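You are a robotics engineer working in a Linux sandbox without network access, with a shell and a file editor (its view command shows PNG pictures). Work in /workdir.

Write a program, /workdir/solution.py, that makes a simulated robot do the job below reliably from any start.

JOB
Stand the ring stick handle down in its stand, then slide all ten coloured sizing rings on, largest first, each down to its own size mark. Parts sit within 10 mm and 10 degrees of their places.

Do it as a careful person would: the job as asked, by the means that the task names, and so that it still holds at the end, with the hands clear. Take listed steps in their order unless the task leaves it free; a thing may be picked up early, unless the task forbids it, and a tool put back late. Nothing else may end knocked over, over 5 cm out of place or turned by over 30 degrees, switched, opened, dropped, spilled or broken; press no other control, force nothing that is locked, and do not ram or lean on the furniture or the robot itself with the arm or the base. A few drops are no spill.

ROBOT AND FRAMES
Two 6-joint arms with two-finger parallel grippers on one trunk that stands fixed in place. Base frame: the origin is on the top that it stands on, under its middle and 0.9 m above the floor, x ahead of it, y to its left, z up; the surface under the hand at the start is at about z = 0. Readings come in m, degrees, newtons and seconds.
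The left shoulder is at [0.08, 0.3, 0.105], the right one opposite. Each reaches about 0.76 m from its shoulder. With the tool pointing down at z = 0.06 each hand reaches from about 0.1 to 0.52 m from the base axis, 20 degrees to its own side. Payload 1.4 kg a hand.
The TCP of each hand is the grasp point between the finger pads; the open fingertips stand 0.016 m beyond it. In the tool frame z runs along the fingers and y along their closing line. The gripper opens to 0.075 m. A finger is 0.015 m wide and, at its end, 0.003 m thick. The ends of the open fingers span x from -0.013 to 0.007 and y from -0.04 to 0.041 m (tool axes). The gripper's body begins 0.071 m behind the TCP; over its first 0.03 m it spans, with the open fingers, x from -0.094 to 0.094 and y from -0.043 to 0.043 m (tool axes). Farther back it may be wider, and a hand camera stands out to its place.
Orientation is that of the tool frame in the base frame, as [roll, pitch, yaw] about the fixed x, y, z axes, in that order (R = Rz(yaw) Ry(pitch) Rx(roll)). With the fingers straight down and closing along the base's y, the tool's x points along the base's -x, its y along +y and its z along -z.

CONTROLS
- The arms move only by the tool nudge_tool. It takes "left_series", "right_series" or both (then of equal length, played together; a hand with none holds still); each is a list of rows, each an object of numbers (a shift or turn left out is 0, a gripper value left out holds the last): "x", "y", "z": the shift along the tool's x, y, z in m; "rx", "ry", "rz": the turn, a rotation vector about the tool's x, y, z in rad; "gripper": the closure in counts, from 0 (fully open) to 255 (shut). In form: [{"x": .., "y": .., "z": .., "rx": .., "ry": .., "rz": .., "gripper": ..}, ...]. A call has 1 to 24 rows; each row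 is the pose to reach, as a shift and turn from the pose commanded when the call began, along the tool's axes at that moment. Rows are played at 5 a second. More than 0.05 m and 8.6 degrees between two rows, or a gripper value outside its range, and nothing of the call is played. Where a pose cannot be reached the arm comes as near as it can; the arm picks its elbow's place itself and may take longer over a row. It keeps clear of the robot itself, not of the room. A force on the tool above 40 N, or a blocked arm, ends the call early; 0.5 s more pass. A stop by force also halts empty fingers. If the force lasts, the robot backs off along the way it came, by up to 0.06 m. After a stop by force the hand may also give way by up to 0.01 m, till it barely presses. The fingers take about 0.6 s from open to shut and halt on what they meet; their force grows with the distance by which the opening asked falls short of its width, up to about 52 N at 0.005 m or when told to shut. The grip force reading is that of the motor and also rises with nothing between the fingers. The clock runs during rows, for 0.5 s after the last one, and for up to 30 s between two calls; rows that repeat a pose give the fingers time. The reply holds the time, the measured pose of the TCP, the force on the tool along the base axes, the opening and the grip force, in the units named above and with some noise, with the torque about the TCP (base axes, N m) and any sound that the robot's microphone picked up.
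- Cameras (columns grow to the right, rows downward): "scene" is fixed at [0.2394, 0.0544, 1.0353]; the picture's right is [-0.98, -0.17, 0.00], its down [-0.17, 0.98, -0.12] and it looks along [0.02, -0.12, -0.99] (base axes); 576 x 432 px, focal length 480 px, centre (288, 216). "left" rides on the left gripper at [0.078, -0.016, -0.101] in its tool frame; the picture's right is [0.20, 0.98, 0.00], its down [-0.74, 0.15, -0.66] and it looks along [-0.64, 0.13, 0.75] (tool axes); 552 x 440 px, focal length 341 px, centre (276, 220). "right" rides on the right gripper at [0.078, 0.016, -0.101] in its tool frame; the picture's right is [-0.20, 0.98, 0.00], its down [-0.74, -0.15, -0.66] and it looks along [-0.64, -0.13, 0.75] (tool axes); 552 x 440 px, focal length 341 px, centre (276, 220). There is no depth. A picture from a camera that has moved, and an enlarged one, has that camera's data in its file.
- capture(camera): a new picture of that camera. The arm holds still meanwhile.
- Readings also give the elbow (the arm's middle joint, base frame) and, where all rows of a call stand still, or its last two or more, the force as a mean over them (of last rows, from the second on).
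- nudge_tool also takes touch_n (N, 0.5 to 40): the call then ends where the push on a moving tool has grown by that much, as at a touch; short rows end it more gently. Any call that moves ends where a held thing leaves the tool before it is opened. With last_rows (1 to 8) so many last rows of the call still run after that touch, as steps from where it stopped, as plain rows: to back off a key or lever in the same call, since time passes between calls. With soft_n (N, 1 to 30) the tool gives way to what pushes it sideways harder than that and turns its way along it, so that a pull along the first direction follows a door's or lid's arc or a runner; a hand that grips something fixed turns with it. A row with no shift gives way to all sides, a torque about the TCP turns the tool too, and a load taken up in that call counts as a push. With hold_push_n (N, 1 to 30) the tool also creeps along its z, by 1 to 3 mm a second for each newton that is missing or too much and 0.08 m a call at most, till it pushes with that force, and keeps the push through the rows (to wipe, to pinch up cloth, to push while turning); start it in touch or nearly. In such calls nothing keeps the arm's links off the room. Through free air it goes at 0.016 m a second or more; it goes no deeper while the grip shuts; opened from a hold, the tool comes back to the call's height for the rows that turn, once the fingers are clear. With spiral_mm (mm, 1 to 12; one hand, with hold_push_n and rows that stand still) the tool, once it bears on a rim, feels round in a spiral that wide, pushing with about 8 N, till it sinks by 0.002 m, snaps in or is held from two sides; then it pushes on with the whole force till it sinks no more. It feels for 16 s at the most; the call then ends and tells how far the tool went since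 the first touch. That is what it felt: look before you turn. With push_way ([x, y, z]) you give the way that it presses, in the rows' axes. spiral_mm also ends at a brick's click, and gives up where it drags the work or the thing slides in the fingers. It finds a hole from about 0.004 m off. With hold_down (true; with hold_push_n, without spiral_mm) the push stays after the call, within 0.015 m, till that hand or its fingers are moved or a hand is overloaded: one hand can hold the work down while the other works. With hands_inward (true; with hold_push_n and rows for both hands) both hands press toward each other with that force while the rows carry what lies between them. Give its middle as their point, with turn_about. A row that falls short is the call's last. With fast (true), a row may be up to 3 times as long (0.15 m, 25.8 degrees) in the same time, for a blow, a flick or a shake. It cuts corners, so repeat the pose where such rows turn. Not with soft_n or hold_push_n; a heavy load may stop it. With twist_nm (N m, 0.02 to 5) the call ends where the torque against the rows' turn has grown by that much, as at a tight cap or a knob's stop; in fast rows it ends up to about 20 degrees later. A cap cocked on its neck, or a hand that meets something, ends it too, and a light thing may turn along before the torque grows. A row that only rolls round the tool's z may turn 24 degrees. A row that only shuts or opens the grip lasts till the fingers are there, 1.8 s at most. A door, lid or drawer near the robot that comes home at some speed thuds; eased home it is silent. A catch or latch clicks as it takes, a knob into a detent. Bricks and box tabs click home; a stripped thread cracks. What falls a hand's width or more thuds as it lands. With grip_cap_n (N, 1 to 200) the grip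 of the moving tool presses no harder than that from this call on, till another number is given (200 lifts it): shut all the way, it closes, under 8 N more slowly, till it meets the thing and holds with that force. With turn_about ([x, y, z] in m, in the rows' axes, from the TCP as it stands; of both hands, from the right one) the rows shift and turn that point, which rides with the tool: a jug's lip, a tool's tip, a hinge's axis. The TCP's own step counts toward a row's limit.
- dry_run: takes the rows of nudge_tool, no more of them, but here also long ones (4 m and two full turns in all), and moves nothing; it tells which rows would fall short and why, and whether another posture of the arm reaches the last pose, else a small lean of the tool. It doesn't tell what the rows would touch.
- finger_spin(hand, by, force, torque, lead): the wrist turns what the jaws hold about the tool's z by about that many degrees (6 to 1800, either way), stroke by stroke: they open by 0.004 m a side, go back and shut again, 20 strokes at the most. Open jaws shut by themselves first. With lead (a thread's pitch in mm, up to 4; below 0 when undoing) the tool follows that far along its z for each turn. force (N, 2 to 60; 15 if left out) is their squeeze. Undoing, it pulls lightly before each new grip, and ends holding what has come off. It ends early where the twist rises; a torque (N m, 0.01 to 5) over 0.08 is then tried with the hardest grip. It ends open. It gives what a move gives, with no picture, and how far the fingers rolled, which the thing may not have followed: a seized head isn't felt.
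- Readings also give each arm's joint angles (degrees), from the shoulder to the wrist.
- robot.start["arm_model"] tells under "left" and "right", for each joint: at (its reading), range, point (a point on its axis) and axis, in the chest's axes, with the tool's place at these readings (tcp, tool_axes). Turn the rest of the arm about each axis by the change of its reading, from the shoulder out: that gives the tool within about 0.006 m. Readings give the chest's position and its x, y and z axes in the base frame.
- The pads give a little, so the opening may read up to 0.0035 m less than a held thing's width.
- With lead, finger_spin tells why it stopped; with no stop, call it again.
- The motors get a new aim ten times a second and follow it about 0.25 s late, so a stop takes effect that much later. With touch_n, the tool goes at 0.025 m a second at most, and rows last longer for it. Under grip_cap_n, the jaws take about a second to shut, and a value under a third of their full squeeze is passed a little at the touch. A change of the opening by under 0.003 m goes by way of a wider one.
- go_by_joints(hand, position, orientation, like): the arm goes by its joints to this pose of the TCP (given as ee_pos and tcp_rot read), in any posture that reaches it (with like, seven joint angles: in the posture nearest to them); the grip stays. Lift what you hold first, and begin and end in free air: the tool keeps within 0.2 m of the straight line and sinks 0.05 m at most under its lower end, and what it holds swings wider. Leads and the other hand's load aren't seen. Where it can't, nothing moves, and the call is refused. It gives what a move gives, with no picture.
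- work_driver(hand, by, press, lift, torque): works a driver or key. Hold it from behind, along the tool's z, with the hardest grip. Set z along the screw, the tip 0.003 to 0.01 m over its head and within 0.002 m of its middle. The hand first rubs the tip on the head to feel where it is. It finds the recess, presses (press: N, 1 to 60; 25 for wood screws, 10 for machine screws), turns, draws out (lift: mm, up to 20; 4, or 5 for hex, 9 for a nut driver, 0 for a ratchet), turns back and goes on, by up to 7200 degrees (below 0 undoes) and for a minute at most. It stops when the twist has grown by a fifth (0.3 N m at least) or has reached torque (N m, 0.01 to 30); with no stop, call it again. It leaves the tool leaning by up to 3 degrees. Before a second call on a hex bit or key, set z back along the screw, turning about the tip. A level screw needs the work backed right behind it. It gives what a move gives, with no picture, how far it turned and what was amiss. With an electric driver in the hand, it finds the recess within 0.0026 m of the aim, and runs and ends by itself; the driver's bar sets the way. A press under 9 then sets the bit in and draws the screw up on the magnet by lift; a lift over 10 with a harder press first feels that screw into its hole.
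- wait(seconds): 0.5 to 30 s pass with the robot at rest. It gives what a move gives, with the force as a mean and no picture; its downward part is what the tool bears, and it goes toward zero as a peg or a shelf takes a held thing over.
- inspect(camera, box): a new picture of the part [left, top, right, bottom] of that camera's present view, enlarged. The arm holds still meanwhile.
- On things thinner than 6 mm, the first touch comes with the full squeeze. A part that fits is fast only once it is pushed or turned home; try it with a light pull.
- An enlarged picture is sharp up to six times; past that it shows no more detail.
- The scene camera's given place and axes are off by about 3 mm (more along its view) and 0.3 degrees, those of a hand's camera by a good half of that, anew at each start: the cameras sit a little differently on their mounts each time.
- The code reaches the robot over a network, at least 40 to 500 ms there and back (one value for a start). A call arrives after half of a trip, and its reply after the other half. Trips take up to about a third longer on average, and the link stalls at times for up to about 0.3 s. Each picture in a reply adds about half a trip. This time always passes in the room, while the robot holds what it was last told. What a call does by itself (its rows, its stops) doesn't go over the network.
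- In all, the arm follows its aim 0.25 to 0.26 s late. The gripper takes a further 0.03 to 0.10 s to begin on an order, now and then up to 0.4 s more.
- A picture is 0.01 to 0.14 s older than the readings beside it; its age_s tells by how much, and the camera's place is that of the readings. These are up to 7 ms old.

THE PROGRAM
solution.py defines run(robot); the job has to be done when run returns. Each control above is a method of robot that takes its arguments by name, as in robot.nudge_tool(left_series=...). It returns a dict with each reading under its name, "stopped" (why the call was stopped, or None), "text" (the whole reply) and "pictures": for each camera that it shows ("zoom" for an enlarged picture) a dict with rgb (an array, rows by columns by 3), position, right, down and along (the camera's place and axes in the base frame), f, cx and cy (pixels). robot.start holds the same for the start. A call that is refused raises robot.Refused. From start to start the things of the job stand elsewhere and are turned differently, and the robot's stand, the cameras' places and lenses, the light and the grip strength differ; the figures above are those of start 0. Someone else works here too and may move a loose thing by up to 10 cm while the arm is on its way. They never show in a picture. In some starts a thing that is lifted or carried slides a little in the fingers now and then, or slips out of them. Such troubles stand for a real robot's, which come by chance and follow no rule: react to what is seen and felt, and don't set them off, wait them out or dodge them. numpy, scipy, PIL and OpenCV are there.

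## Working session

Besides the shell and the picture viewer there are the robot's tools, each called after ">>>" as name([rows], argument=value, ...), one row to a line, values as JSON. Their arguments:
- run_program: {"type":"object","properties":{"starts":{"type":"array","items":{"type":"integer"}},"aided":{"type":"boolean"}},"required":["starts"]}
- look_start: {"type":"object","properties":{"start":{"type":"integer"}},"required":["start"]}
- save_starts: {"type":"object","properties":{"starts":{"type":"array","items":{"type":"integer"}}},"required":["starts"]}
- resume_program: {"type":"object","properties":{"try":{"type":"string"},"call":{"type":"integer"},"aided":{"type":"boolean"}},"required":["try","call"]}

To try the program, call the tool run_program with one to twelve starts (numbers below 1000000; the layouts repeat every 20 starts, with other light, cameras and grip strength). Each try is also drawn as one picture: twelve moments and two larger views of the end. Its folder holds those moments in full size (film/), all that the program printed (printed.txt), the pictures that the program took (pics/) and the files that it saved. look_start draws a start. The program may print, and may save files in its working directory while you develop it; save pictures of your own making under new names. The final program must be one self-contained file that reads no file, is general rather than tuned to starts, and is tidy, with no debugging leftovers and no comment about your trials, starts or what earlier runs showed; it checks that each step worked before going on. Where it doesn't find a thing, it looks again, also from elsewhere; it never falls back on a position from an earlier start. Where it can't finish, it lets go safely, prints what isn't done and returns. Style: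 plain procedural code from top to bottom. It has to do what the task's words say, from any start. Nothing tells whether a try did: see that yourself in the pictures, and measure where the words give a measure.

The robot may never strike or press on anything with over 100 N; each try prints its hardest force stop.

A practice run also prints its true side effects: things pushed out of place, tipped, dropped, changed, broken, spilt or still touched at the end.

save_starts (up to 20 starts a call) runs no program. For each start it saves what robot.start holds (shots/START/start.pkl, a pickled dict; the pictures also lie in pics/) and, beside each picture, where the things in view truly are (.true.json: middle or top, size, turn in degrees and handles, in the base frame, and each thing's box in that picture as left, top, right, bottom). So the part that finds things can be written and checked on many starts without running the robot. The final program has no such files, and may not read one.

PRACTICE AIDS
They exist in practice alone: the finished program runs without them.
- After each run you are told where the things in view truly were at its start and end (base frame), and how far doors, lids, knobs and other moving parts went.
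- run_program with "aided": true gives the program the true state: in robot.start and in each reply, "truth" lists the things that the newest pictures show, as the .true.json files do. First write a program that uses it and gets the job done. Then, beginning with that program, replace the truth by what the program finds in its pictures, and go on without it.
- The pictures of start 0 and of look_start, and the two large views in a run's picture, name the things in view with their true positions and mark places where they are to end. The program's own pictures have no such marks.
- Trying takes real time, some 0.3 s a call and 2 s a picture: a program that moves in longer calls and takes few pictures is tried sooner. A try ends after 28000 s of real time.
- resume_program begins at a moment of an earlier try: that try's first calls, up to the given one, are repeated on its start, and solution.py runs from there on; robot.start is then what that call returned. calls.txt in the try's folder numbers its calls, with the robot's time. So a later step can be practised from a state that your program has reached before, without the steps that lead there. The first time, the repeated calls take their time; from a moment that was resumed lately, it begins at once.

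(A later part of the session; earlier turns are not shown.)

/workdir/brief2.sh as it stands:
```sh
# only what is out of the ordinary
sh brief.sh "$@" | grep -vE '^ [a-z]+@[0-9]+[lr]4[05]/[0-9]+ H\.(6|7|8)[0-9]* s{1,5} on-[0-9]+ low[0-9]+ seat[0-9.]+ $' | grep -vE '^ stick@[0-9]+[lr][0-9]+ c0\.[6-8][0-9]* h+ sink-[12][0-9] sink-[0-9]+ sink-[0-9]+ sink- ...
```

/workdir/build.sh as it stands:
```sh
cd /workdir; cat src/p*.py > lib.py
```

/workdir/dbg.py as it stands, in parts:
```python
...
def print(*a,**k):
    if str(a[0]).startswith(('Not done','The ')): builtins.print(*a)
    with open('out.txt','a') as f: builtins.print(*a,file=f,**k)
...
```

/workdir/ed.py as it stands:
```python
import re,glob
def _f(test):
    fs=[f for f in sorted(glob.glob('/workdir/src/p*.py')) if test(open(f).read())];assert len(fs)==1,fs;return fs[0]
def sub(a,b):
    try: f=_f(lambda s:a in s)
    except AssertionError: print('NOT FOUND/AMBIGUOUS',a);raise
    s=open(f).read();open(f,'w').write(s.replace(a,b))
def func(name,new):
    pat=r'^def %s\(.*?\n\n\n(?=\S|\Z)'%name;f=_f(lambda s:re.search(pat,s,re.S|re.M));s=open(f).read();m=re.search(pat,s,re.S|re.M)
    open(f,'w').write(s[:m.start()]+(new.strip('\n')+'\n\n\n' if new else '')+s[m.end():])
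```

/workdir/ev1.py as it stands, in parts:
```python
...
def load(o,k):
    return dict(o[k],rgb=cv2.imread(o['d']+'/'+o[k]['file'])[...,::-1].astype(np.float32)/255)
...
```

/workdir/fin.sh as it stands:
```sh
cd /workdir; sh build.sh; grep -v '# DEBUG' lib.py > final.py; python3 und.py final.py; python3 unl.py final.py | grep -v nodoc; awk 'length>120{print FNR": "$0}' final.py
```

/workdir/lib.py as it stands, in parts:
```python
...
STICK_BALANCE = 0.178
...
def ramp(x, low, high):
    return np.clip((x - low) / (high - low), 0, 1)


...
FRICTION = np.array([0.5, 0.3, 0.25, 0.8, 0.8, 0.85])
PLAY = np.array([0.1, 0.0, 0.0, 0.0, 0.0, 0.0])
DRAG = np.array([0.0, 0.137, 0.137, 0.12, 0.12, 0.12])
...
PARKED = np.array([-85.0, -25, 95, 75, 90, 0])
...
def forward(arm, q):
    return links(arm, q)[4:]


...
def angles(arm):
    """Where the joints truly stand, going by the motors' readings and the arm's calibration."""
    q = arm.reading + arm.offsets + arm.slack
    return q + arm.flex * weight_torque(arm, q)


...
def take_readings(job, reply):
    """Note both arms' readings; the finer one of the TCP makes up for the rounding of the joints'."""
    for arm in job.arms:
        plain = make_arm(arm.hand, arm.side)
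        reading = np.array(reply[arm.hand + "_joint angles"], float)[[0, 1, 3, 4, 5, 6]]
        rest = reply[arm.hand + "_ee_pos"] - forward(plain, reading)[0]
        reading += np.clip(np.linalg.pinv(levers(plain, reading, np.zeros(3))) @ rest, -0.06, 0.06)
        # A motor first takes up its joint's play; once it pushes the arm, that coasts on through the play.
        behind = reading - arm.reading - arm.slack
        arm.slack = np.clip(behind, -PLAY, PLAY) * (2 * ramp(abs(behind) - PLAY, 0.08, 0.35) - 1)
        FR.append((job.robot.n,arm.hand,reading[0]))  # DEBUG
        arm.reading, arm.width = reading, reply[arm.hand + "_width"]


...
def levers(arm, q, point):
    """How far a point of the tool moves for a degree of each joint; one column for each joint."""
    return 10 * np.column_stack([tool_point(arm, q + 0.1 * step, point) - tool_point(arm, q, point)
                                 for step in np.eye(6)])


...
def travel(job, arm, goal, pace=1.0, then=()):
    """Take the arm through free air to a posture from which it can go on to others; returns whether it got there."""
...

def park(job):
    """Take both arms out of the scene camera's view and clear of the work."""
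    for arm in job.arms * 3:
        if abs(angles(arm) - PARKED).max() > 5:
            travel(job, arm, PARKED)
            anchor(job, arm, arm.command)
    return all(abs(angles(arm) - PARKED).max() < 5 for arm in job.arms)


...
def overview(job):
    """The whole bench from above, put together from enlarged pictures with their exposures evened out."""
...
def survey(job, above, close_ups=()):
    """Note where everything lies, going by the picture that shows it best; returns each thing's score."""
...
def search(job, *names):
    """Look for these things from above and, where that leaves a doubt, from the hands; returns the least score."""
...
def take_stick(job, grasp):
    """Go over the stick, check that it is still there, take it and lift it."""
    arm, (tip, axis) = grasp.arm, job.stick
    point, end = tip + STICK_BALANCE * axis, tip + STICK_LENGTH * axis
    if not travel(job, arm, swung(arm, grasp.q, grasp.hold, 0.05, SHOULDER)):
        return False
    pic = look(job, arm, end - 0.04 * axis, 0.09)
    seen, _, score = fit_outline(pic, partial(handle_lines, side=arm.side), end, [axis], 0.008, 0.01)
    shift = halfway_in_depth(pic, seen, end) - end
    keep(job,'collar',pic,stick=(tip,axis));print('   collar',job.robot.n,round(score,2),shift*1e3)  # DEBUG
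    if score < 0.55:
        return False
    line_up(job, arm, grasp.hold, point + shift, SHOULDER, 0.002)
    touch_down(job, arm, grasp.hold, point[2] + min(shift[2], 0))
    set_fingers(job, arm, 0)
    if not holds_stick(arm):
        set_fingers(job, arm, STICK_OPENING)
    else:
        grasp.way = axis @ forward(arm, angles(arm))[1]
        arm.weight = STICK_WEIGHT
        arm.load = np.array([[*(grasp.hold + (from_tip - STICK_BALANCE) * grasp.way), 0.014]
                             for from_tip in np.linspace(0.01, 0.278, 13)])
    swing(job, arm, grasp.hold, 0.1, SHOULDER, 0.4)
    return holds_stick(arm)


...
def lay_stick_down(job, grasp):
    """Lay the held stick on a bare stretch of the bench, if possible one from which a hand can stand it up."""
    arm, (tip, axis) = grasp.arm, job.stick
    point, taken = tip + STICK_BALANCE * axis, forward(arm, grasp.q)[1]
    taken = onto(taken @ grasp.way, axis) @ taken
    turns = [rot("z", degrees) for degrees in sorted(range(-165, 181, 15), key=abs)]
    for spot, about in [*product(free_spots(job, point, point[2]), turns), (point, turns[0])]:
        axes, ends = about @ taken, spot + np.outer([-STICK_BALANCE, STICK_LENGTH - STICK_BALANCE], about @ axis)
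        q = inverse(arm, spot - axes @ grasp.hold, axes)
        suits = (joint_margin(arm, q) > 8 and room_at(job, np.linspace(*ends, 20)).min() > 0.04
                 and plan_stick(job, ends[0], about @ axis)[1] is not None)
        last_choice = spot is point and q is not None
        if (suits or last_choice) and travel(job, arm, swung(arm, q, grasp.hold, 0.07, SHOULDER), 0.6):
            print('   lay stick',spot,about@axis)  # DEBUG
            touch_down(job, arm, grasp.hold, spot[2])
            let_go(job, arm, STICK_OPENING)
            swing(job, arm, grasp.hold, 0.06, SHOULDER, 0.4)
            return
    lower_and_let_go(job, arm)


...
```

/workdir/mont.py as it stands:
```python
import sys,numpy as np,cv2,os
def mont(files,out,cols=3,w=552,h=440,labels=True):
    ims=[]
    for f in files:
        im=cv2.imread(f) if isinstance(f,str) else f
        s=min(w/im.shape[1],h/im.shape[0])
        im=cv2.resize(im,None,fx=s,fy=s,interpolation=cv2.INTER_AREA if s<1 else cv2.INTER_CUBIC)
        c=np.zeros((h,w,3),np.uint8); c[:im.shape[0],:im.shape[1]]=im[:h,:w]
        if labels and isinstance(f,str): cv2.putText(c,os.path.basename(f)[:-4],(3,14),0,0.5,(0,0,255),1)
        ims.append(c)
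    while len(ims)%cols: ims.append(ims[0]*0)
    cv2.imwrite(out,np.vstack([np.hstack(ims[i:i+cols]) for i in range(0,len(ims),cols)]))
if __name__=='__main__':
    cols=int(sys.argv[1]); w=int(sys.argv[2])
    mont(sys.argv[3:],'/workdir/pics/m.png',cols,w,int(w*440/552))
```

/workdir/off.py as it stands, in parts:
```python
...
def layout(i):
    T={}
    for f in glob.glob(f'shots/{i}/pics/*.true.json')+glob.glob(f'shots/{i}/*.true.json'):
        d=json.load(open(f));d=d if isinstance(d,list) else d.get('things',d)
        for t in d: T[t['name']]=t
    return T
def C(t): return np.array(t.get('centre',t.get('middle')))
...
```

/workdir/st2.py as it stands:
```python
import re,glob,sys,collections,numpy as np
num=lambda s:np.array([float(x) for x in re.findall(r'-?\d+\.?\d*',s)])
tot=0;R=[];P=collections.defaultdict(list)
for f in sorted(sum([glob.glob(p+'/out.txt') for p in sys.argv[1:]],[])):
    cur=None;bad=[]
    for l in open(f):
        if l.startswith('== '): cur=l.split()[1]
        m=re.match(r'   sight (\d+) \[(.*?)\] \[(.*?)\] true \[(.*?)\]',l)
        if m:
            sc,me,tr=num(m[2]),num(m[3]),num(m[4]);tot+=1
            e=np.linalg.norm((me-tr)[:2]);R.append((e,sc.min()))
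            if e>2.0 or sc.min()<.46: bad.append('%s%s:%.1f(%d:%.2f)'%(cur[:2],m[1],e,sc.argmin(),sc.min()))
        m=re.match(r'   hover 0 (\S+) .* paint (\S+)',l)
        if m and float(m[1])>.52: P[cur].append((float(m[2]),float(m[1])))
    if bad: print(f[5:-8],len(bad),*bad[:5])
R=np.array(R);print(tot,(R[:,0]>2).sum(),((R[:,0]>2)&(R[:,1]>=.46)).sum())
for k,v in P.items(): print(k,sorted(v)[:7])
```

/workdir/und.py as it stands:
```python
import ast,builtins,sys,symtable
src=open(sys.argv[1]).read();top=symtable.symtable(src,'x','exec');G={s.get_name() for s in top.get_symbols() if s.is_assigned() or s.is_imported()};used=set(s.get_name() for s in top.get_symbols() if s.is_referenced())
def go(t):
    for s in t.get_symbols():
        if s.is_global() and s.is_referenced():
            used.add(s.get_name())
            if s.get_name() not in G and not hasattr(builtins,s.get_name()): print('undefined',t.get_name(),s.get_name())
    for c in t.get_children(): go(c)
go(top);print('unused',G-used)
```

>>> run_program(starts=[158,141,126,149,144,198], aided=true)

```text
start 158: the program ran to its end; ended at 1501 s after 697 calls; force stops 0; side effects: none; picture: runs/048_start158/film.png
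truly, at the start (base frame, m): ring stick stand middle [0.284, -0.091, 0.03], turned -154.0 degrees; ring stick middle [0.437, 0.014, 0.01], turned 90.0 degrees; black sizing ring middle [0.261, 0.333, 0.004], turned 177.0 degrees; blue sizing ring middle [0.37, 0.312, 0.004], turned -54.0 degrees; purple sizing ring middle [0.522, 0.143, 0.004], turned -146.0 degrees; green sizing ring middle [0.321, 0.243, 0.004], turned -94.0 degrees; teal sizing ring middle [0.257, 0.122, 0.004], turned -26.0 degrees; white sizing ring middle [0.453, -0.106, 0.004], turned 113.0 degrees; orange sizing ring middle [0.425, -0.189, 0.004], turned -99.0 degrees; yellow sizing ring middle [0.188, 0.032, 0.004], turned -141.0 degrees; red sizing ring middle [0.232, -0.283, 0.004], turned 44.0 degrees; pink sizing ring middle [0.291, -0.205, 0.004], turned 50.0 degrees; wire nippers handle middle [0.505, 0.326, 0.007], turned to 20.0 degrees (shut 20.0, open 0.0); stone bead middle [0.457, 0.178, 0.003], turned -94.0 degrees; brass wire spool middle [0.452, 0.42, 0.011], turned -90.0 degrees; wire nippers middle [0.525, 0.295, 0.007], turned -142.0 degrees
truly, at the end (base frame, m): ring stick stand middle [0.284, -0.091, 0.03], turned -153.0 degrees; ring stick middle [0.284, -0.091, 0.157], turned -104.0 degrees; black sizing ring middle [0.284, -0.091, 0.179], turned 143.0 degrees; blue sizing ring middle [0.285, -0.091, 0.125], turned -112.0 degrees; purple sizing ring middle [0.285, -0.091, 0.22], turned -172.0 degrees; green sizing ring middle [0.284, -0.091, 0.151], turned -127.0 degrees; teal sizing ring middle [0.284, -0.091, 0.248], turned -51.0 degrees; white sizing ring middle [0.284, -0.091, 0.207], turned 128.0 degrees; orange sizing ring middle [0.284, -0.091, 0.137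], turned -67.0 degrees; yellow sizing ring middle [0.284, -0.091, 0.236], turned -174.0 degrees; red sizing ring middle [0.284, -0.091, 0.191], turned 53.0 degrees; pink sizing ring middle [0.285, -0.091, 0.166], turned 68.0 degrees; steel bench block middle [0.28, 0.55, 0.01], turned -82.0 degrees; rawhide mallet middle [0.213, 0.741, 0.019], turned 86.0 degrees; polishing cloth middle [0.294, -0.706, 0.009], its own corners [[0.23, -0.656, 0.005], [0.227, -0.738, 0.001], [0.375, -0.771, 0.001], [0.338, -0.621, 0.001]], 67% lying open; green ring box lid middle [0.37, 0.69, 0.032], turned to -0.0 degrees (shut 0.0, open 95.0)
truly, parts that move: wire nippers handle turns from 20 (shut) to 0 (open) degrees: 20 at the start, 20 to 20 on the way, 20 at the end; chain-nose pliers handle turns from 34 (shut) to 0 (open) degrees: 34 at the start, 34 to 34 on the way, 34 at the end; green ring box lid turns from 0 (shut) to 95 (open) degrees: -0 at the start, -0 to -0 on the way, -0 at the end

start 141: the program ran to its end; ended at 1344 s after 647 calls; force stops 0; side effects: none; picture: runs/048_start141/film.png
truly, at the start (base frame, m): ring stick stand middle [0.337, 0.033, 0.03], turned -141.0 degrees; ring stick middle [0.487, -0.136, 0.01], turned 90.0 degrees; black sizing ring middle [0.311, 0.224, 0.004], turned -36.0 degrees; blue sizing ring middle [0.367, 0.146, 0.004], turned -41.0 degrees; purple sizing ring middle [0.526, -0.02, 0.004], turned 155.0 degrees; green sizing ring middle [0.387, -0.083, 0.004], turned 68.0 degrees; white sizing ring middle [0.232, -0.283, 0.01], turned -8.0 degrees; orange sizing ring middle [0.379, -0.187, 0.004], turned 128.0 degrees; red sizing ring middle [0.395, -0.335, 0.004], turned 21.0 degrees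; pink sizing ring middle [0.292, -0.096, 0.004], turned 70.0 degrees; brass wire spool middle [0.502, 0.27, 0.011], turned -90.0 degrees; wrapped bead ring middle [0.455, 0.387, 0.004], turned -90.0 degrees; steel bench block middle [0.33, 0.4, 0.01], turned -82.0 degrees; brass wire middle [0.575, -0.28, 0.001]; wire nippers handle middle [0.555, 0.176, 0.007], turned to 20.0 degrees (shut 20.0, open 0.0); ring size board middle [0.21, -0.23, 0.003], turned -85.0 degrees
truly, at the end (base frame, m): ring stick stand middle [0.337, 0.033, 0.03], turned -141.0 degrees; ring stick middle [0.337, 0.033, 0.157], turned -105.0 degrees; black sizing ring middle [0.337, 0.033, 0.181], turned -52.0 degrees; blue sizing ring middle [0.337, 0.033, 0.126], turned -52.0 degrees; purple sizing ring middle [0.337, 0.033, 0.22], turned 173.0 degrees; green sizing ring middle [0.337, 0.033, 0.151], turned 98.0 degrees; teal sizing ring middle [0.337, 0.033, 0.248], turned 172.0 degrees; white sizing ring middle [0.337, 0.033, 0.207], turned 38.0 degrees; orange sizing ring middle [0.337, 0.033, 0.139], turned 143.0 degrees; yellow sizing ring middle [0.337, 0.033, 0.235], turned -40.0 degrees; red sizing ring middle [0.337, 0.033, 0.193], turned 68.0 degrees; pink sizing ring middle [0.337, 0.033, 0.167], turned 98.0 degrees; rawhide mallet middle [0.263, 0.591, 0.019], turned 86.0 degrees; steel bench block middle [0.33, 0.4, 0.01], turned -82.0 degrees; ring size board middle [0.21, -0.23, 0.003], turned -85.0 degrees; bench brush middle [0.341, -0.712, 0.008], turned 5.0 degrees
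truly, parts that move: wire nippers handle turns from 20 (shut) to 0 (open) degrees: 20 at the start, 20 to 20 on the way, 20 at the end; chain-nose pliers handle turns from 34 (shut) to 0 (open) degrees: 34 at the start, 34 to 34 on the way, 34 at the end; green ring box lid turns from 0 (shut) to 95 (open) degrees: -0 at the start, -0 to -0 on the way, -0 at the end

start 126: the program ran to its end; ended at 1154 s after 688 calls; force stops 0; side effects: none; picture: runs/048_start126/film.png
truly, at the start (base frame, m): ring stick stand middle [0.581, 0.204, 0.03], turned 172.0 degrees; ring stick middle [0.487, 0.064, 0.01], turned 90.0 degrees; black sizing ring middle [0.218, 0.094, 0.004], turned 50.0 degrees; blue sizing ring middle [0.344, 0.415, 0.004], turned -140.0 degrees; purple sizing ring middle [0.332, -0.005, 0.004], turned 112.0 degrees; green sizing ring middle [0.396, 0.007, 0.004], turned 93.0 degrees; teal sizing ring middle [0.323, 0.331, 0.004], turned 47.0 degrees; white sizing ring middle [0.388, -0.101, 0.004], turned -79.0 degrees; orange sizing ring middle [0.438, -0.002, 0.004], turned 89.0 degrees; yellow sizing ring middle [0.289, 0.016, 0.004], turned -139.0 degrees; red sizing ring middle [0.392, 0.113, 0.004], turned -144.0 degrees; pink sizing ring middle [0.313, 0.08, 0.004], turned 95.0 degrees; ring size board middle [0.226, 0.265, 0.003], turned -90.0 degrees; wire nippers handle middle [0.555, 0.376, 0.007], turned to 20.0 degrees (shut 20.0, open 0.0); wire nippers middle [0.575, 0.345, 0.007], turned -142.0 degrees; chain-nose pliers handle middle [0.584, -0.251, 0.005], turned to 34.0 degrees (shut 34.0, open 0.0)
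truly, at the end (base frame, m): ring stick stand middle [0.581, 0.204, 0.03], turned 172.0 degrees; ring stick middle [0.581, 0.204, 0.157], turned -46.0 degrees; black sizing ring middle [0.581, 0.204, 0.179], turned 97.0 degrees; blue sizing ring middle [0.581, 0.204, 0.124], turned -173.0 degrees; purple sizing ring middle [0.581, 0.204, 0.22], turned 157.0 degrees; green sizing ring middle [0.581, 0.204, 0.151], turned 127.0 degrees; teal sizing ring middle [0.581, 0.204, 0.247], turned 37.0 degrees; white sizing ring middle [0.581, 0.204, 0.207], turned -53.0 degrees; orange sizing ring middle [0.581, 0.204, 0.14], turned 140.0 degrees; yellow sizing ring middle [0.581, 0.204, 0.234], turned -113.0 degrees; red sizing ring middle [0.581, 0.204, 0.195], turned -116.0 degrees; pink sizing ring middle [0.581, 0.204, 0.165], turned 127.0 degrees; steel bench block middle [0.33, 0.6, 0.01], turned -82.0 degrees; ring size board middle [0.226, 0.265, 0.003], turned -90.0 degrees
truly, parts that move: wire nippers handle turns from 20 (shut) to 0 (open) degrees: 20 at the start, 20 to 20 on the way, 20 at the end; chain-nose pliers handle turns from 34 (shut) to 0 (open) degrees: 34 at the start, 34 to 34 on the way, 34 at the end; green ring box lid turns from 0 (shut) to 95 (open) degrees: -0 at the start, -0 to -0 on the way, -0 at the end

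start 149: the program ran to its end; ended at 1110 s after 666 calls; force stops 0; side effects: none; picture: runs/048_start149/film.png
truly, at the start (base frame, m): ring stick stand middle [0.364, -0.022, 0.03], turned -175.0 degrees; ring stick middle [0.487, -0.236, 0.01], turned 90.0 degrees; black sizing ring middle [0.324, -0.17, 0.004], turned 149.0 degrees; blue sizing ring middle [0.337, 0.082, 0.004], turned -29.0 degrees; purple sizing ring middle [0.219, -0.197, 0.004], turned 2.0 degrees; green sizing ring middle [0.44, -0.383, 0.004], turned -155.0 degrees; white sizing ring middle [0.446, -0.02, 0.004], turned -46.0 degrees; orange sizing ring middle [0.348, -0.312, 0.004], turned -80.0 degrees; yellow sizing ring middle [0.405, -0.187, 0.004], turned -23.0 degrees; red sizing ring middle [0.263, -0.202, 0.004], turned -53.0 degrees; pink sizing ring middle [0.38, -0.487, 0.004], turned -153.0 degrees; wrapped bead ring middle [0.455, 0.287, 0.004], turned -90.0 degrees; steel bench block middle [0.33, 0.3, 0.01], turned -82.0 degrees; wire tail middle [0.481, 0.278, 0.0], turned -90.0 degrees; green ring box lid middle [0.42, 0.44, 0.032], turned to -0.0 degrees (shut 0.0, open 95.0); ring box middle [0.42, 0.44, 0.012], turned -90.0 degrees
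truly, at the end (base frame, m): ring stick stand middle [0.364, -0.022, 0.03], turned -175.0 degrees; ring stick middle [0.364, -0.022, 0.157], turned -115.0 degrees; black sizing ring middle [0.365, -0.022, 0.18], turned 162.0 degrees; blue sizing ring middle [0.365, -0.022, 0.124], turned -33.0 degrees; purple sizing ring middle [0.364, -0.022, 0.22], turned 27.0 degrees; green sizing ring middle [0.364, -0.022, 0.152], turned -93.0 degrees; teal sizing ring middle [0.365, -0.022, 0.249], turned -104.0 degrees; white sizing ring middle [0.364, -0.022, 0.206], turned 27.0 degrees; orange sizing ring middle [0.365, -0.022, 0.136], turned -33.0 degrees; yellow sizing ring middle [0.365, -0.022, 0.234], turned -3.0 degrees; red sizing ring middle [0.365, -0.022, 0.192], turned -33.0 degrees; pink sizing ring middle [0.364, -0.022, 0.166], turned -78.0 degrees; rawhide mallet middle [0.263, 0.491, 0.019], turned 86.0 degrees; ring size board middle [0.226, -0.365, 0.003], turned -90.0 degrees; steel bench block middle [0.33, 0.3, 0.01], turned -82.0 degrees
truly, parts that move: green ring box lid turns from 0 (shut) to 95 (open) degrees: -0 at the start, -0 to -0 on the way, -0 at the end; chain-nose pliers handle turns from 34 (shut) to 0 (open) degrees: 34 at the start, 34 to 34 on the way, 34 at the end; wire nippers handle turns from 20 (shut) to 0 (open) degrees: 20 at the start, 20 to 20 on the way, 20 at the end

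start 144: the program ran to its end; ended at 1534 s after 829 calls; force stops 0; side effects: none; picture: runs/048_start144/film.png
truly, at the start (base frame, m): ring stick stand middle [0.341, 0.127, 0.03], turned -100.0 degrees; ring stick middle [0.487, -0.086, 0.01], turned 90.0 degrees; black sizing ring middle [0.228, 0.243, 0.008], turned -68.0 degrees; blue sizing ring middle [0.325, -0.172, 0.004], turned -118.0 degrees; purple sizing ring middle [0.513, -0.041, 0.004], turned 76.0 degrees; green sizing ring middle [0.455, 0.194, 0.004], turned -167.0 degrees; teal sizing ring middle [0.218, -0.331, 0.01], turned -171.0 degrees; white sizing ring middle [0.205, -0.171, 0.01], turned 19.0 degrees; orange sizing ring middle [0.454, -0.303, 0.004], turned 86.0 degrees; yellow sizing ring middle [0.348, -0.273, 0.004], turned 6.0 degrees; red sizing ring middle [0.308, -0.01, 0.004], turned 85.0 degrees; pink sizing ring middle [0.267, -0.068, 0.004], turned 113.0 degrees; brass wire spool middle [0.502, 0.32, 0.011], turned -90.0 degrees; wrapped bead ring middle [0.455, 0.437, 0.004], turned -90.0 degrees; wire nippers handle middle [0.555, 0.226, 0.007], turned to 20.0 degrees (shut 20.0, open 0.0); steel bench block middle [0.33, 0.45, 0.01], turned -82.0 degrees
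truly, at the end (base frame, m): ring stick stand middle [0.341, 0.127, 0.03], turned -100.0 degrees; ring stick middle [0.341, 0.127, 0.157], turned 25.0 degrees; black sizing ring middle [0.341, 0.127, 0.179], turned -73.0 degrees; blue sizing ring middle [0.341, 0.127, 0.123], turned -88.0 degrees; purple sizing ring middle [0.341, 0.127, 0.22], turned 17.0 degrees; green sizing ring middle [0.341, 0.127, 0.154], turned 169.0 degrees; teal sizing ring middle [0.341, 0.127, 0.248], turned -118.0 degrees; white sizing ring middle [0.341, 0.127, 0.207], turned 62.0 degrees; orange sizing ring middle [0.341, 0.127, 0.139], turned 137.0 degrees; yellow sizing ring middle [0.341, 0.127, 0.236], turned 35.0 degrees; red sizing ring middle [0.341, 0.127, 0.193], turned 107.0 degrees; pink sizing ring middle [0.341, 0.127, 0.165], turned 137.0 degrees; rawhide mallet middle [0.263, 0.641, 0.019], turned 86.0 degrees; steel bench block middle [0.33, 0.45, 0.01], turned -82.0 degrees; ring size board middle [0.205, -0.247, 0.003], turned -98.0 degrees; bench brush middle [0.341, -0.662, 0.008], turned 5.0 degrees
truly, parts that move: wire nippers handle turns from 20 (shut) to 0 (open) degrees: 20 at the start, 20 to 20 on the way, 20 at the end; chain-nose pliers handle turns from 34 (shut) to 0 (open) degrees: 34 at the start, 34 to 34 on the way, 34 at the end; green ring box lid turns from 0 (shut) to 95 (open) degrees: -0 at the start, -0 to -0 on the way, -0 at the end

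start 198: the program ran to its end; ended at 1456 s after 751 calls; force stops 0; side effects: none; picture: runs/048_start198/film.png
truly, at the start (base frame, m): ring stick stand middle [0.284, -0.091, 0.03], turned -154.0 degrees; ring stick middle [0.437, 0.014, 0.01], turned 90.0 degrees; black sizing ring middle [0.261, 0.333, 0.004], turned 177.0 degrees; blue sizing ring middle [0.37, 0.312, 0.004], turned -54.0 degrees; purple sizing ring middle [0.522, 0.143, 0.004], turned -146.0 degrees; green sizing ring middle [0.321, 0.243, 0.004], turned -94.0 degrees; teal sizing ring middle [0.257, 0.122, 0.004], turned -26.0 degrees; white sizing ring middle [0.453, -0.106, 0.004], turned 113.0 degrees; orange sizing ring middle [0.425, -0.189, 0.004], turned -99.0 degrees; yellow sizing ring middle [0.188, 0.032, 0.004], turned -141.0 degrees; red sizing ring middle [0.232, -0.283, 0.004], turned 44.0 degrees; pink sizing ring middle [0.291, -0.205, 0.004], turned 50.0 degrees; wire nippers handle middle [0.505, 0.326, 0.007], turned to 20.0 degrees (shut 20.0, open 0.0); stone bead middle [0.457, 0.178, 0.003], turned -94.0 degrees; brass wire spool middle [0.452, 0.42, 0.011], turned -90.0 degrees; wire nippers middle [0.525, 0.295, 0.007], turned -142.0 degrees
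truly, at the end (base frame, m): ring stick stand middle [0.283, -0.091, 0.03], turned -154.0 degrees; ring stick middle [0.283, -0.091, 0.157], turned -101.0 degrees; black sizing ring middle [0.283, -0.091, 0.179], turned 146.0 degrees; blue sizing ring middle [0.283, -0.091, 0.126], turned -124.0 degrees; purple sizing ring middle [0.283, -0.091, 0.22], turned -168.0 degrees; green sizing ring middle [0.283, -0.091, 0.151], turned -124.0 degrees; teal sizing ring middle [0.283, -0.091, 0.248], turned -48.0 degrees; white sizing ring middle [0.283, -0.091, 0.207], turned 132.0 degrees; orange sizing ring middle [0.283, -0.091, 0.138], turned -64.0 degrees; yellow sizing ring middle [0.283, -0.091, 0.235], turned 177.0 degrees; red sizing ring middle [0.283, -0.091, 0.193], turned 56.0 degrees; pink sizing ring middle [0.283, -0.091, 0.165], turned 72.0 degrees; steel bench block middle [0.28, 0.55, 0.01], turned -82.0 degrees; bench brush middle [0.291, -0.562, 0.008], turned 5.0 degrees; rawhide mallet middle [0.213, 0.741, 0.019], turned 86.0 degrees; polishing cloth middle [0.294, -0.706, 0.009], its own corners [[0.23, -0.656, 0.005], [0.227, -0.738, 0.001], [0.375, -0.771, 0.001], [0.338, -0.621, 0.001]], 67% lying open
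truly, parts that move: wire nippers handle turns from 20 (shut) to 0 (open) degrees: 20 at the start, 20 to 20 on the way, 20 at the end; chain-nose pliers handle turns from 34 (shut) to 0 (open) degrees: 34 at the start, 34 to 34 on the way, 34 at the end; green ring box lid turns from 0 (shut) to 95 (open) degrees: -0 at the start, -0 to -0 on the way, -0 at the end
```

```bash
cd /workdir; sh brief2.sh runs/048_* | cut -c1-400 | grep -v "^ teal.*seat[0-9.]* <END"; grep -h "== stick\|handle" runs/047_start141/out.txt | head -3; cat > st4.py <<'E'
from off import *
import sys
D=[]
for d in sorted(sum([glob.glob(p) for p in sys.argv[1:]],[])):
    L=[e for e in pickle.load(open(d+'/log.pkl','rb')) if e['tag']=='own'];FR=pickle.load(open(d+'/fr.pk','rb'))
    P=[]
    for a,b in zip(L,L[1:]):
        if a['name']!=b['name'] or b['n']-a['n']>9: continue
        k=a['hand']=='right';A,B=a['arms'][k],b['arms'][k]
        lev=levers(A,angles(A),a['grip'].hold)[:,0]
        P.append((a['hand'],a['n'],b['n'],B.slack[0]-A.slack[0]-(b['fit']-a['fit'])@lev/(lev@lev),B.reading[0]-A.reading[0]))
    D.append((FR,[p for p in P if abs(p[4])>.1]))
def err(play,c,lo,hi):
    E=[]
    for FR,P in D:
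        S={}
        for h in('left','right'):
            s=0;last=None;S[h]=np.zeros(FR[-1][0]+2)
            for n,hh,r in FR:
                if hh!=h: continue
                if last is not None:
                    b=r-last-s;s=min(max(b,-play),play)*(c*min(max((abs(b)-play-lo)/(hi-lo),0),1)-1)
                last=r;S[h][n:]=s
        E+=[t-(S[h][b]-S[h][a]) for h,a,b,t,_ in P]
    return np.sqrt(np.mean(np.square(E))).round(3),len(E)
print('lag',err(.1,0,0,1),'none',err(0,0,0,1),'now',err(.1,2,.08,.35))
print(sorted((err(*p)[0],p) for p in product((.08,.1,.12,.15),(1.5,1.75,2),(0,.04,.08,.15),(.16,.25,.35,.6)))[:4])
E
python3 st4.py 'runs/048_*'; for r in 047 048; do cat runs/${r}_start{158,141,149,144}/out.txt | grep -c "   sight"; done; python3 st2.py 'runs/048_*' | head -5
```

```text
runs/048_start126  
runs/048_start141  
 stick@168r32 c0.59 hhhh sink-15 sink-24 sink-38 sink-49 
runs/048_start144  
 blue@219l40/2 H.69 ss on-9 low14 seat-2.4 
 pink@340l45/0 H.71 ss on-8 low18 seat-0.0 
 black@383l45/118 H.75 MISS  <edge black [0.23  0.239 0.011] [-0.5    0.866  0.   ] 0.6652817130088806> 
 black@519r45/149 H.68 <set down [0.41  0.03  0.004] 23.289029456314076> SURVEY 
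runs/048_start149  
 stick@168r32 c0.72 hhhh sink0 hhhh sink-16 sink-23 sink-37 sink-48 
 orange@285r45/5 H.77 s on-12 low22 seat-0.3 
 red@438l45/8 H.81 ss on-11 low24 seat-1.1 
runs/048_start158  
 purple@531l45/13 H.82 <set down [0.5   0.12  0.004] 0.0> 
runs/048_start198  
 stick@170r32 c0.58 hhhhh sink-14 sink-24 sink-38 sink-48 
 purple@544l45/13 H.78 <set down [0.5   0.12  0.004] 0.0> 
 yellow@619r45/3 H.6 <set down [0.26  0.03  0.004] 3.0> 
== stick 169 right 25 [20. 38. 80. 39. 98. 19.] True
   handle 185 [0.79 0.77] [ 0.7  0.4 -0.2] 1.2 [-4.2  0.7  0. ] [0.09, 0.381] 0.086
   handle 188 [0.79 0.73] [0.6 0.2 0.1] 0.5 [-3.9  0.1  0. ] [0.075, 0.366] 0.075
lag (np.float64(0.13), 36) none (np.float64(0.122), 36) now (np.float64(0.155), 36)
[(np.float64(0.099), (0.08, 1.5, 0, 0.6)), (np.float64(0.099), (0.08, 1.5, 0.04, 0.6)), (np.float64(0.1), (0.08, 1.5, 0.08, 0.6)), (np.float64(0.101), (0.08, 1.5, 0.15, 0.6))]
155
85
048_start144 1 bl589:2.1(2:0.57)
135 1 1
blue [(0.69, 0.74), (0.74, 0.77), (0.79, 0.69), (0.79, 0.77), (0.82, 0.79), (0.88, 0.78)]
orange [(0.89, 0.77), (0.9, 0.72), (0.92, 0.69), (0.93, 0.67), (0.94, 0.67), (0.98, 0.75)]
green [(0.37, 0.72), (0.49, 0.73), (0.51, 0.73), (0.57, 0.73), (0.68, 0.73), (0.84, 0.74)]
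```

```bash
cd /workdir; python3 - <<'E'
from ed import *
sub("(2 * ramp(abs(behind) - PLAY, 0.08, 0.35) - 1)","(1.7 * ramp(abs(behind) - PLAY, 0.05, 0.5) - 1)")
sub("PLAY = np.array([0.1, ","PLAY = np.array([0.09, ")
E
sh fin.sh; cat lib.py dbg.py > solution.py; grep -n "def plan_stick" -A24 final.py; awk '/== stick/{p=1} /== blue/{p=0} p' runs/048_start149/out.txt | grep -v "tap\|anchor" | cut -c1-150 | head -24
```

```text
unused {'run'}
1508:def plan_stick(job, tip, axis):
1509-    """The grasp and the tool's axes over the stand that leave the arm the most room, if possible ones not tried yet.
1510-
1511-    The axes are None where the grasp only serves to move the stick to a better place.
1512-    """
1513-    plans = [(-np.inf, None, None)]
1514-    for grasp in stick_grasps(job, tip, axis):
1515-        plans.append((joint_margin(grasp.arm, grasp.q) - 200, grasp, None))
1516-        empty = copy(grasp.arm)
1517-        empty.load = empty.load[:0]
1518-        for heading in range(0, 360, 5):
1519-            axes = rot("z", heading) @ onto(grasp.way, -UP)
1520-            postures = [upright_posture(job, grasp, axes, height) for height in (0.035, -0.055)]
1521-            room = joint_margin(empty, grasp.q, *postures)
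1522-            gap = min(clearance(job, empty, q)[0] for q in postures) if room > 2 else 0
1523-            if gap > 0.005 and in_view(hand_view(job, empty, postures[0]), job.stand, 20):
1524-                repeats = sum(abs(postures[0] - other).max() < 30 for other in job.entries)
1525-                cost = 0.7 * max(grasp.tilt - 32, 0) + 12 * ramp(gap, 0.025, 0) + 10 * repeats
1526-                plans.append((room - cost, grasp, axes))
1527-    return max(plans, key=itemgetter(0))[1:]
1528-
1529-
1530-def holds_stick(arm):
1531-    return 0.012 < arm.width < 0.028
1532-
== stick 168 right 32 [ 9. 28. 99. 22. 94.  8.] True
   collar 172 0.72 [-1.92   2.646  1.375]
      line_up [3.1 1.3 0.9]
   handle 184 [0.68 0.82] [-0.3 -0.5  7.2] 0.3 [-3.2  1.4  0. ] [0.087, 0.378] 0.095
   handle 186 [0.7  0.81] [-0.6  0.3  3.6] 0.1 [-2.7  1.3  0. ] [0.075, 0.366] 0.081
      line_up [3.6 1.6 1.3 1.  1.2 1.2 0.5]
   handle 194 [0.7  0.76] [-0.5  0.3  2.9] 0.1 [-1.7  0.6  0. ] [0.064, 0.355] 0.07
      line_up [0.9 0.7 0.1]
   handle 197 [0.71 0.79] [-0.4  0.3  2.8] 0.0 [-1.9  0.8  0. ] [0.065, 0.356] 0.071
      line_up [0.3]
   sink 0.017 [ 4.509 -1.876  0.68 ]
   handle 204 [0.6  0.73] [-4.7  1.6 -1.1] 2.2 [-1.8 -0.2  0. ] [0.084, 0.376] 0.086
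   neck [0.92 0.8 ] [-3.3  1.1 26.9] [-3.2  1.  26. ] 0.06 [0.084, 0.376]
   handle 207 [0.69 0.79] [-0.7  0.2  6. ] 0.6 [-1.7  0.2  0. ] [0.07, 0.362] 0.078
   neck [0.82 0.79] [ 0.2 -0.3 12.9] [ 0.4 -0.4 11.8] 0.06 [0.07, 0.362]
      line_up [1.5 1.5 1.3 0.5]
   handle 213 [0.7  0.78] [-0.9  0.5  6.1] 0.0 [-1.8  0.2  0. ] [0.068, 0.36] 0.075
   neck [0.77 0.81] [-0.4  0.2 10.3] [-0.2  0.   9.1] 0.06 [0.068, 0.36]
      line_up [0.6 0.6 0.6 0.6 0.6 0.3]
   handle 221 [0.72 0.76] [-0.9  0.5  5.7] 0.1 [-1.7  0.4  0. ] [0.066, 0.357] 0.073
   neck [0.74 0.78] [-0.4  0.6  7.6] [-0.4  0.5  7. ] 0.05 [0.066, 0.357]
      line_up [0.4]
   sink 0.017 [  0.146   0.895 -16.306]
   sink 0.026 [  0.818   0.727 -23.801]
```

```bash
cd /workdir; cat > st5.py <<'E'
from off import *
import re
for d in sorted(glob.glob('runs/0[2-4]*')):
    try: L=pickle.load(open(d+'/log.pkl','rb'))
    except Exception: continue
    if not L or L[0]['n']>200: continue
    T0=layout(int(re.search(r'start(\d+)',d)[1])%20);last={k:C(v) for k,v in T0.items() if 'centre' in v};ln=0;cur=None
    for e in L:
        prev=cur;cur=e.get('name') or ('stick' if e['tag'] in('collar','handle','neck') else cur)
        for k,t in e['truth'].items():
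            if 'centre' not in t: continue
            c=np.array(t['centre'])
            if k in last and np.linalg.norm(c-last[k])>.02 and c[2]<.035 and last[k][2]<.035:
                print(d[5:],k,ln,e['n'],e['tag'],prev,cur,(c-last[k]).round(2))
            last[k]=c
        ln=e['n']
E
python3 st5.py | head -50
```

```text
020_start42 ring size board 124 132 handle stick stick [0.   0.37 0.  ]
020_start42 ring size board 148 159 tipscene stick stick [-0.   -0.37  0.  ]
020_start42 ring size board 160 166 hover stick blue [0.   0.37 0.  ]
020_start42 ring size board 189 194 tipscene blue blue [-0.   -0.37  0.  ]
020_start42 ring size board 198 208 own orange orange [0.   0.37 0.  ]
020_start42 ring size board 232 236 tipscene orange orange [-0.   -0.37  0.  ]
020_start42 ring size board 236 241 hover orange green [0.   0.37 0.  ]
020_start42 ring size board 305 315 tipscene green green [-0.   -0.37  0.  ]
020_start42 ring size board 315 319 hover green green [0.   0.37 0.  ]
020_start42 ring size board 346 351 tipscene green green [-0.   -0.37  0.  ]
020_start42 ring size board 351 355 hover green pink [0.   0.37 0.  ]
020_start42 ring size board 391 395 tipscene pink pink [-0.   -0.37  0.  ]
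020_start42 ring size board 400 411 own black black [0.01 0.37 0.  ]
020_start42 ring size board 423 428 tipscene black black [-0.01 -0.37  0.  ]
020_start42 ring size board 432 442 own red red [0.01 0.37 0.  ]
020_start42 ring size board 455 459 tipscene red red [-0.01 -0.37  0.  ]
020_start42 ring size board 463 472 own white white [0.01 0.37 0.  ]
020_start42 ring size board 491 495 tipscene white white [-0.01 -0.37  0.  ]
020_start42 ring size board 495 500 hover white purple [0.01 0.37 0.  ]
020_start42 ring size board 527 532 tipscene purple purple [-0.01 -0.37  0.  ]
020_start42 yellow sizing ring 537 550 tipscene yellow yellow [ 0.01 -0.04 -0.  ]
020_start42 ring size board 555 566 own yellow yellow [0.   0.37 0.  ]
020_start42 ring size board 578 583 tipscene yellow yellow [-0.   -0.37  0.  ]
020_start42 ring size board 583 588 hover yellow teal [0.   0.37 0.  ]
020_start42 ring size board 617 622 tipscene teal teal [-0.   -0.37  0.  ]
020_start54 ring size board 0 122 above None None [-0.01  0.38  0.  ]
020_start54 ring size board 189 194 hover blue orange [ 0.01 -0.38  0.  ]
020_start54 ring size board 209 217 seat orange orange [-0.01  0.38  0.  ]
020_start54 ring size board 285 290 hover green pink [ 0.01 -0.38  0.  ]
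020_start54 ring size board 309 317 seat pink pink [-0.01  0.38  0.  ]
020_start54 ring size board 322 327 hover pink black [ 0.01 -0.38  0.  ]
020_start54 ring size board 338 346 seat black black [-0.01  0.38  0.  ]
020_start54 ring size board 350 355 hover black red [ 0.01 -0.38  0.  ]
020_start54 ring size board 373 380 seat red red [-0.01  0.38  0.  ]
020_start54 ring size board 385 390 hover red white [ 0.01 -0.38  0.  ]
020_start54 ring size board 406 419 tipscene white white [-0.01  0.38  0.  ]
020_start54 ring size board 437 439 round white white [ 0.01 -0.38  0.  ]
020_start54 ring size board 439 441 round white white [-0.01  0.38  0.  ]
020_start54 ring size board 447 449 round white white [ 0.01 -0.38  0.  ]
020_start54 ring size board 453 455 round white white [-0.01  0.38  0.  ]
020_start54 ring size board 461 463 round white white [ 0.01 -0.38  0.  ]
020_start54 ring size board 463 466 round white white [-0.01  0.38  0.  ]
020_start54 ring size board 480 482 round white white [ 0.01 -0.38  0.  ]
020_start54 ring size board 488 490 round white white [-0.01  0.38  0.  ]
022_start48 ring stick stand 0 122 above None None [ 0.04 -0.04  0.  ]
022_start48 ring size board 179 184 hover stick blue [0.   0.33 0.  ]
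022_start48 ring size board 184 194 own blue blue [ 0.   -0.33  0.  ]
022_start48 ring size board 238 246 seat orange orange [0.   0.33 0.  ]
022_start48 ring size board 246 251 tipscene orange orange [ 0.   -0.33  0.  ]
022_start48 ring size board 295 311 own pink pink [0.   0.33 0.  ]Traceback (most recent call last):
  File "/workdir/st5.py", line 14, in <module>
    print(d[5:],k,ln,e['n'],e['tag'],prev,cur,(c-last[k]).round(2))
    ~~~~~^^^^^^^^^^^^^^^^^^^^^^^^^^^^^^^^^^^^^^^^^^^^^^^^^^^^^^^^^^
BrokenPipeError: [Errno 32] Broken pipe
```

```bash
cd /workdir; python3 st5.py | grep -v "board\|046_start1[13]8\|bead\|wire" | cut -c1-90 | awk '$(NF-4)!=$2 || 1' | head -40
```

```text
020_start42 yellow sizing ring 537 550 tipscene yellow yellow [ 0.01 -0.04 -0.  ]
022_start48 ring stick stand 0 122 above None None [ 0.04 -0.04  0.  ]
029_start62 yellow sizing ring 470 484 tipscene yellow yellow [ 0.01 -0.04 -0.  ]
033_start73 purple sizing ring 408 422 tipscene purple purple [ 0.04  0.   -0.  ]
033_start78 ring stick stand 168 182 tipscene stick stick [ 0.05 -0.03  0.  ]
036_start76 blue sizing ring 258 279 hover pink black [-0.02  0.01 -0.01]
036_start76 pink sizing ring 258 279 hover pink black [0.   0.02 0.  ]
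036_start76 orange sizing ring 317 339 hover white yellow [-0.02  0.01 -0.01]
037_start65 blue sizing ring 175 196 hover blue green [-0.02  0.02  0.  ]
037_start65 yellow sizing ring 323 356 above yellow yellow [ 0.   -0.02  0.  ]
041_start104 black sizing ring 416 431 tipscene black black [ 0.03  0.03 -0.  ]
041_start82 yellow sizing ring 543 560 tipscene yellow yellow [ 0.01 -0.04 -0.  ]
041_start94 green sizing ring 327 346 tipscene green green [ 0.02  0.06 -0.  ]
045_start113 purple sizing ring 557 574 tipscene purple purple [ 0.04  0.01 -0.  ]
045_start114 green sizing ring 335 351 tipscene green green [ 0.02  0.05 -0.  ]
046_start133 purple sizing ring 634 651 tipscene purple purple [ 0.16 -0.11 -0.  ]
046_start134 green sizing ring 313 329 tipscene green green [ 0.02  0.06 -0.  ]
047_start141 ring stick stand 0 167 above None None [ 0.08 -0.04  0.  ]
047_start142 yellow sizing ring 566 582 tipscene yellow yellow [ 0.01 -0.04 -0.  ]
047_start144 black sizing ring 486 501 tipscene black black [ 0.06 -0.   -0.  ]
048_start144 black sizing ring 525 545 tipscene black black [ 0.19 -0.22 -0.01]
048_start158 purple sizing ring 536 560 tipscene purple purple [-0.03 -0.02  0.  ]
048_start198 purple sizing ring 549 572 tipscene purple purple [-0.03 -0.02  0.  ]
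048_start198 yellow sizing ring 624 642 tipscene yellow yellow [0.07 0.   0.  ]
```

```bash
cd /workdir; grep -h "sink 0.058" runs/0[34]*/out.txt | tr -d '[]' | awk '{printf "%.0f\n",$NF}' | sort -n | uniq -c | tr '\n' ';'; echo; grep -h "   handle" runs/0[34]*/out.txt | tr -d '[]' | awk '{printf "%.2f\n",$4}' | sort -n | head -12 | tr '\n' ' '
cat > e3.py <<'E'
from ed import *
sub('''    arm, (tip, axis) = grasp.arm, job.stick
    point, taken = tip + STICK_BALANCE * axis, forward(arm, grasp.q)[1]
''','''    arm, (tip, axis) = grasp.arm, job.stick
    point, taken = tip + STICK_BALANCE * axis, forward(arm, grasp.q)[1]
    if park(job, 0.6):
        survey(job, overview(job))
''')
sub('''def park(job):''','''def park(job, pace=1.0):''')
sub('''travel(job, arm, PARKED)''','''travel(job, arm, PARKED, pace)''')
sub('''"""Lay the held stick on a bare stretch of the bench, if possible one from which a hand can stand it up."""''','''"""Look for a bare stretch of the bench and lay the held stick there, if possible so that it can be stood up."""''')
E
python3 e3.py; sh fin.sh; cat > inj.py <<'E'

real_search=search;ONCE=[1]
def search(job,*names):
    r=real_search(job,*names)
    if ONCE and 'stand' in names:
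        ONCE.pop();a=job.stand[0]*1e5;job.stand=job.stand+np.array([np.cos(a),np.sin(a),0])*(.03+.06*(a*7%1));print('== INJECT',job.stand)
    return r
def place_ring(job,name): return False
E
cat lib.py dbg.py inj.py > solution.py
```

```text
      3 -52;      2 -51;      4 -50;     13 -49;     45 -48;      7 -47;      1 -46;      1 -35;
0.36 0.38 0.41 0.41 0.42 0.42 0.43 0.44 0.44 0.44 0.45 0.45 unused {'run'}
```

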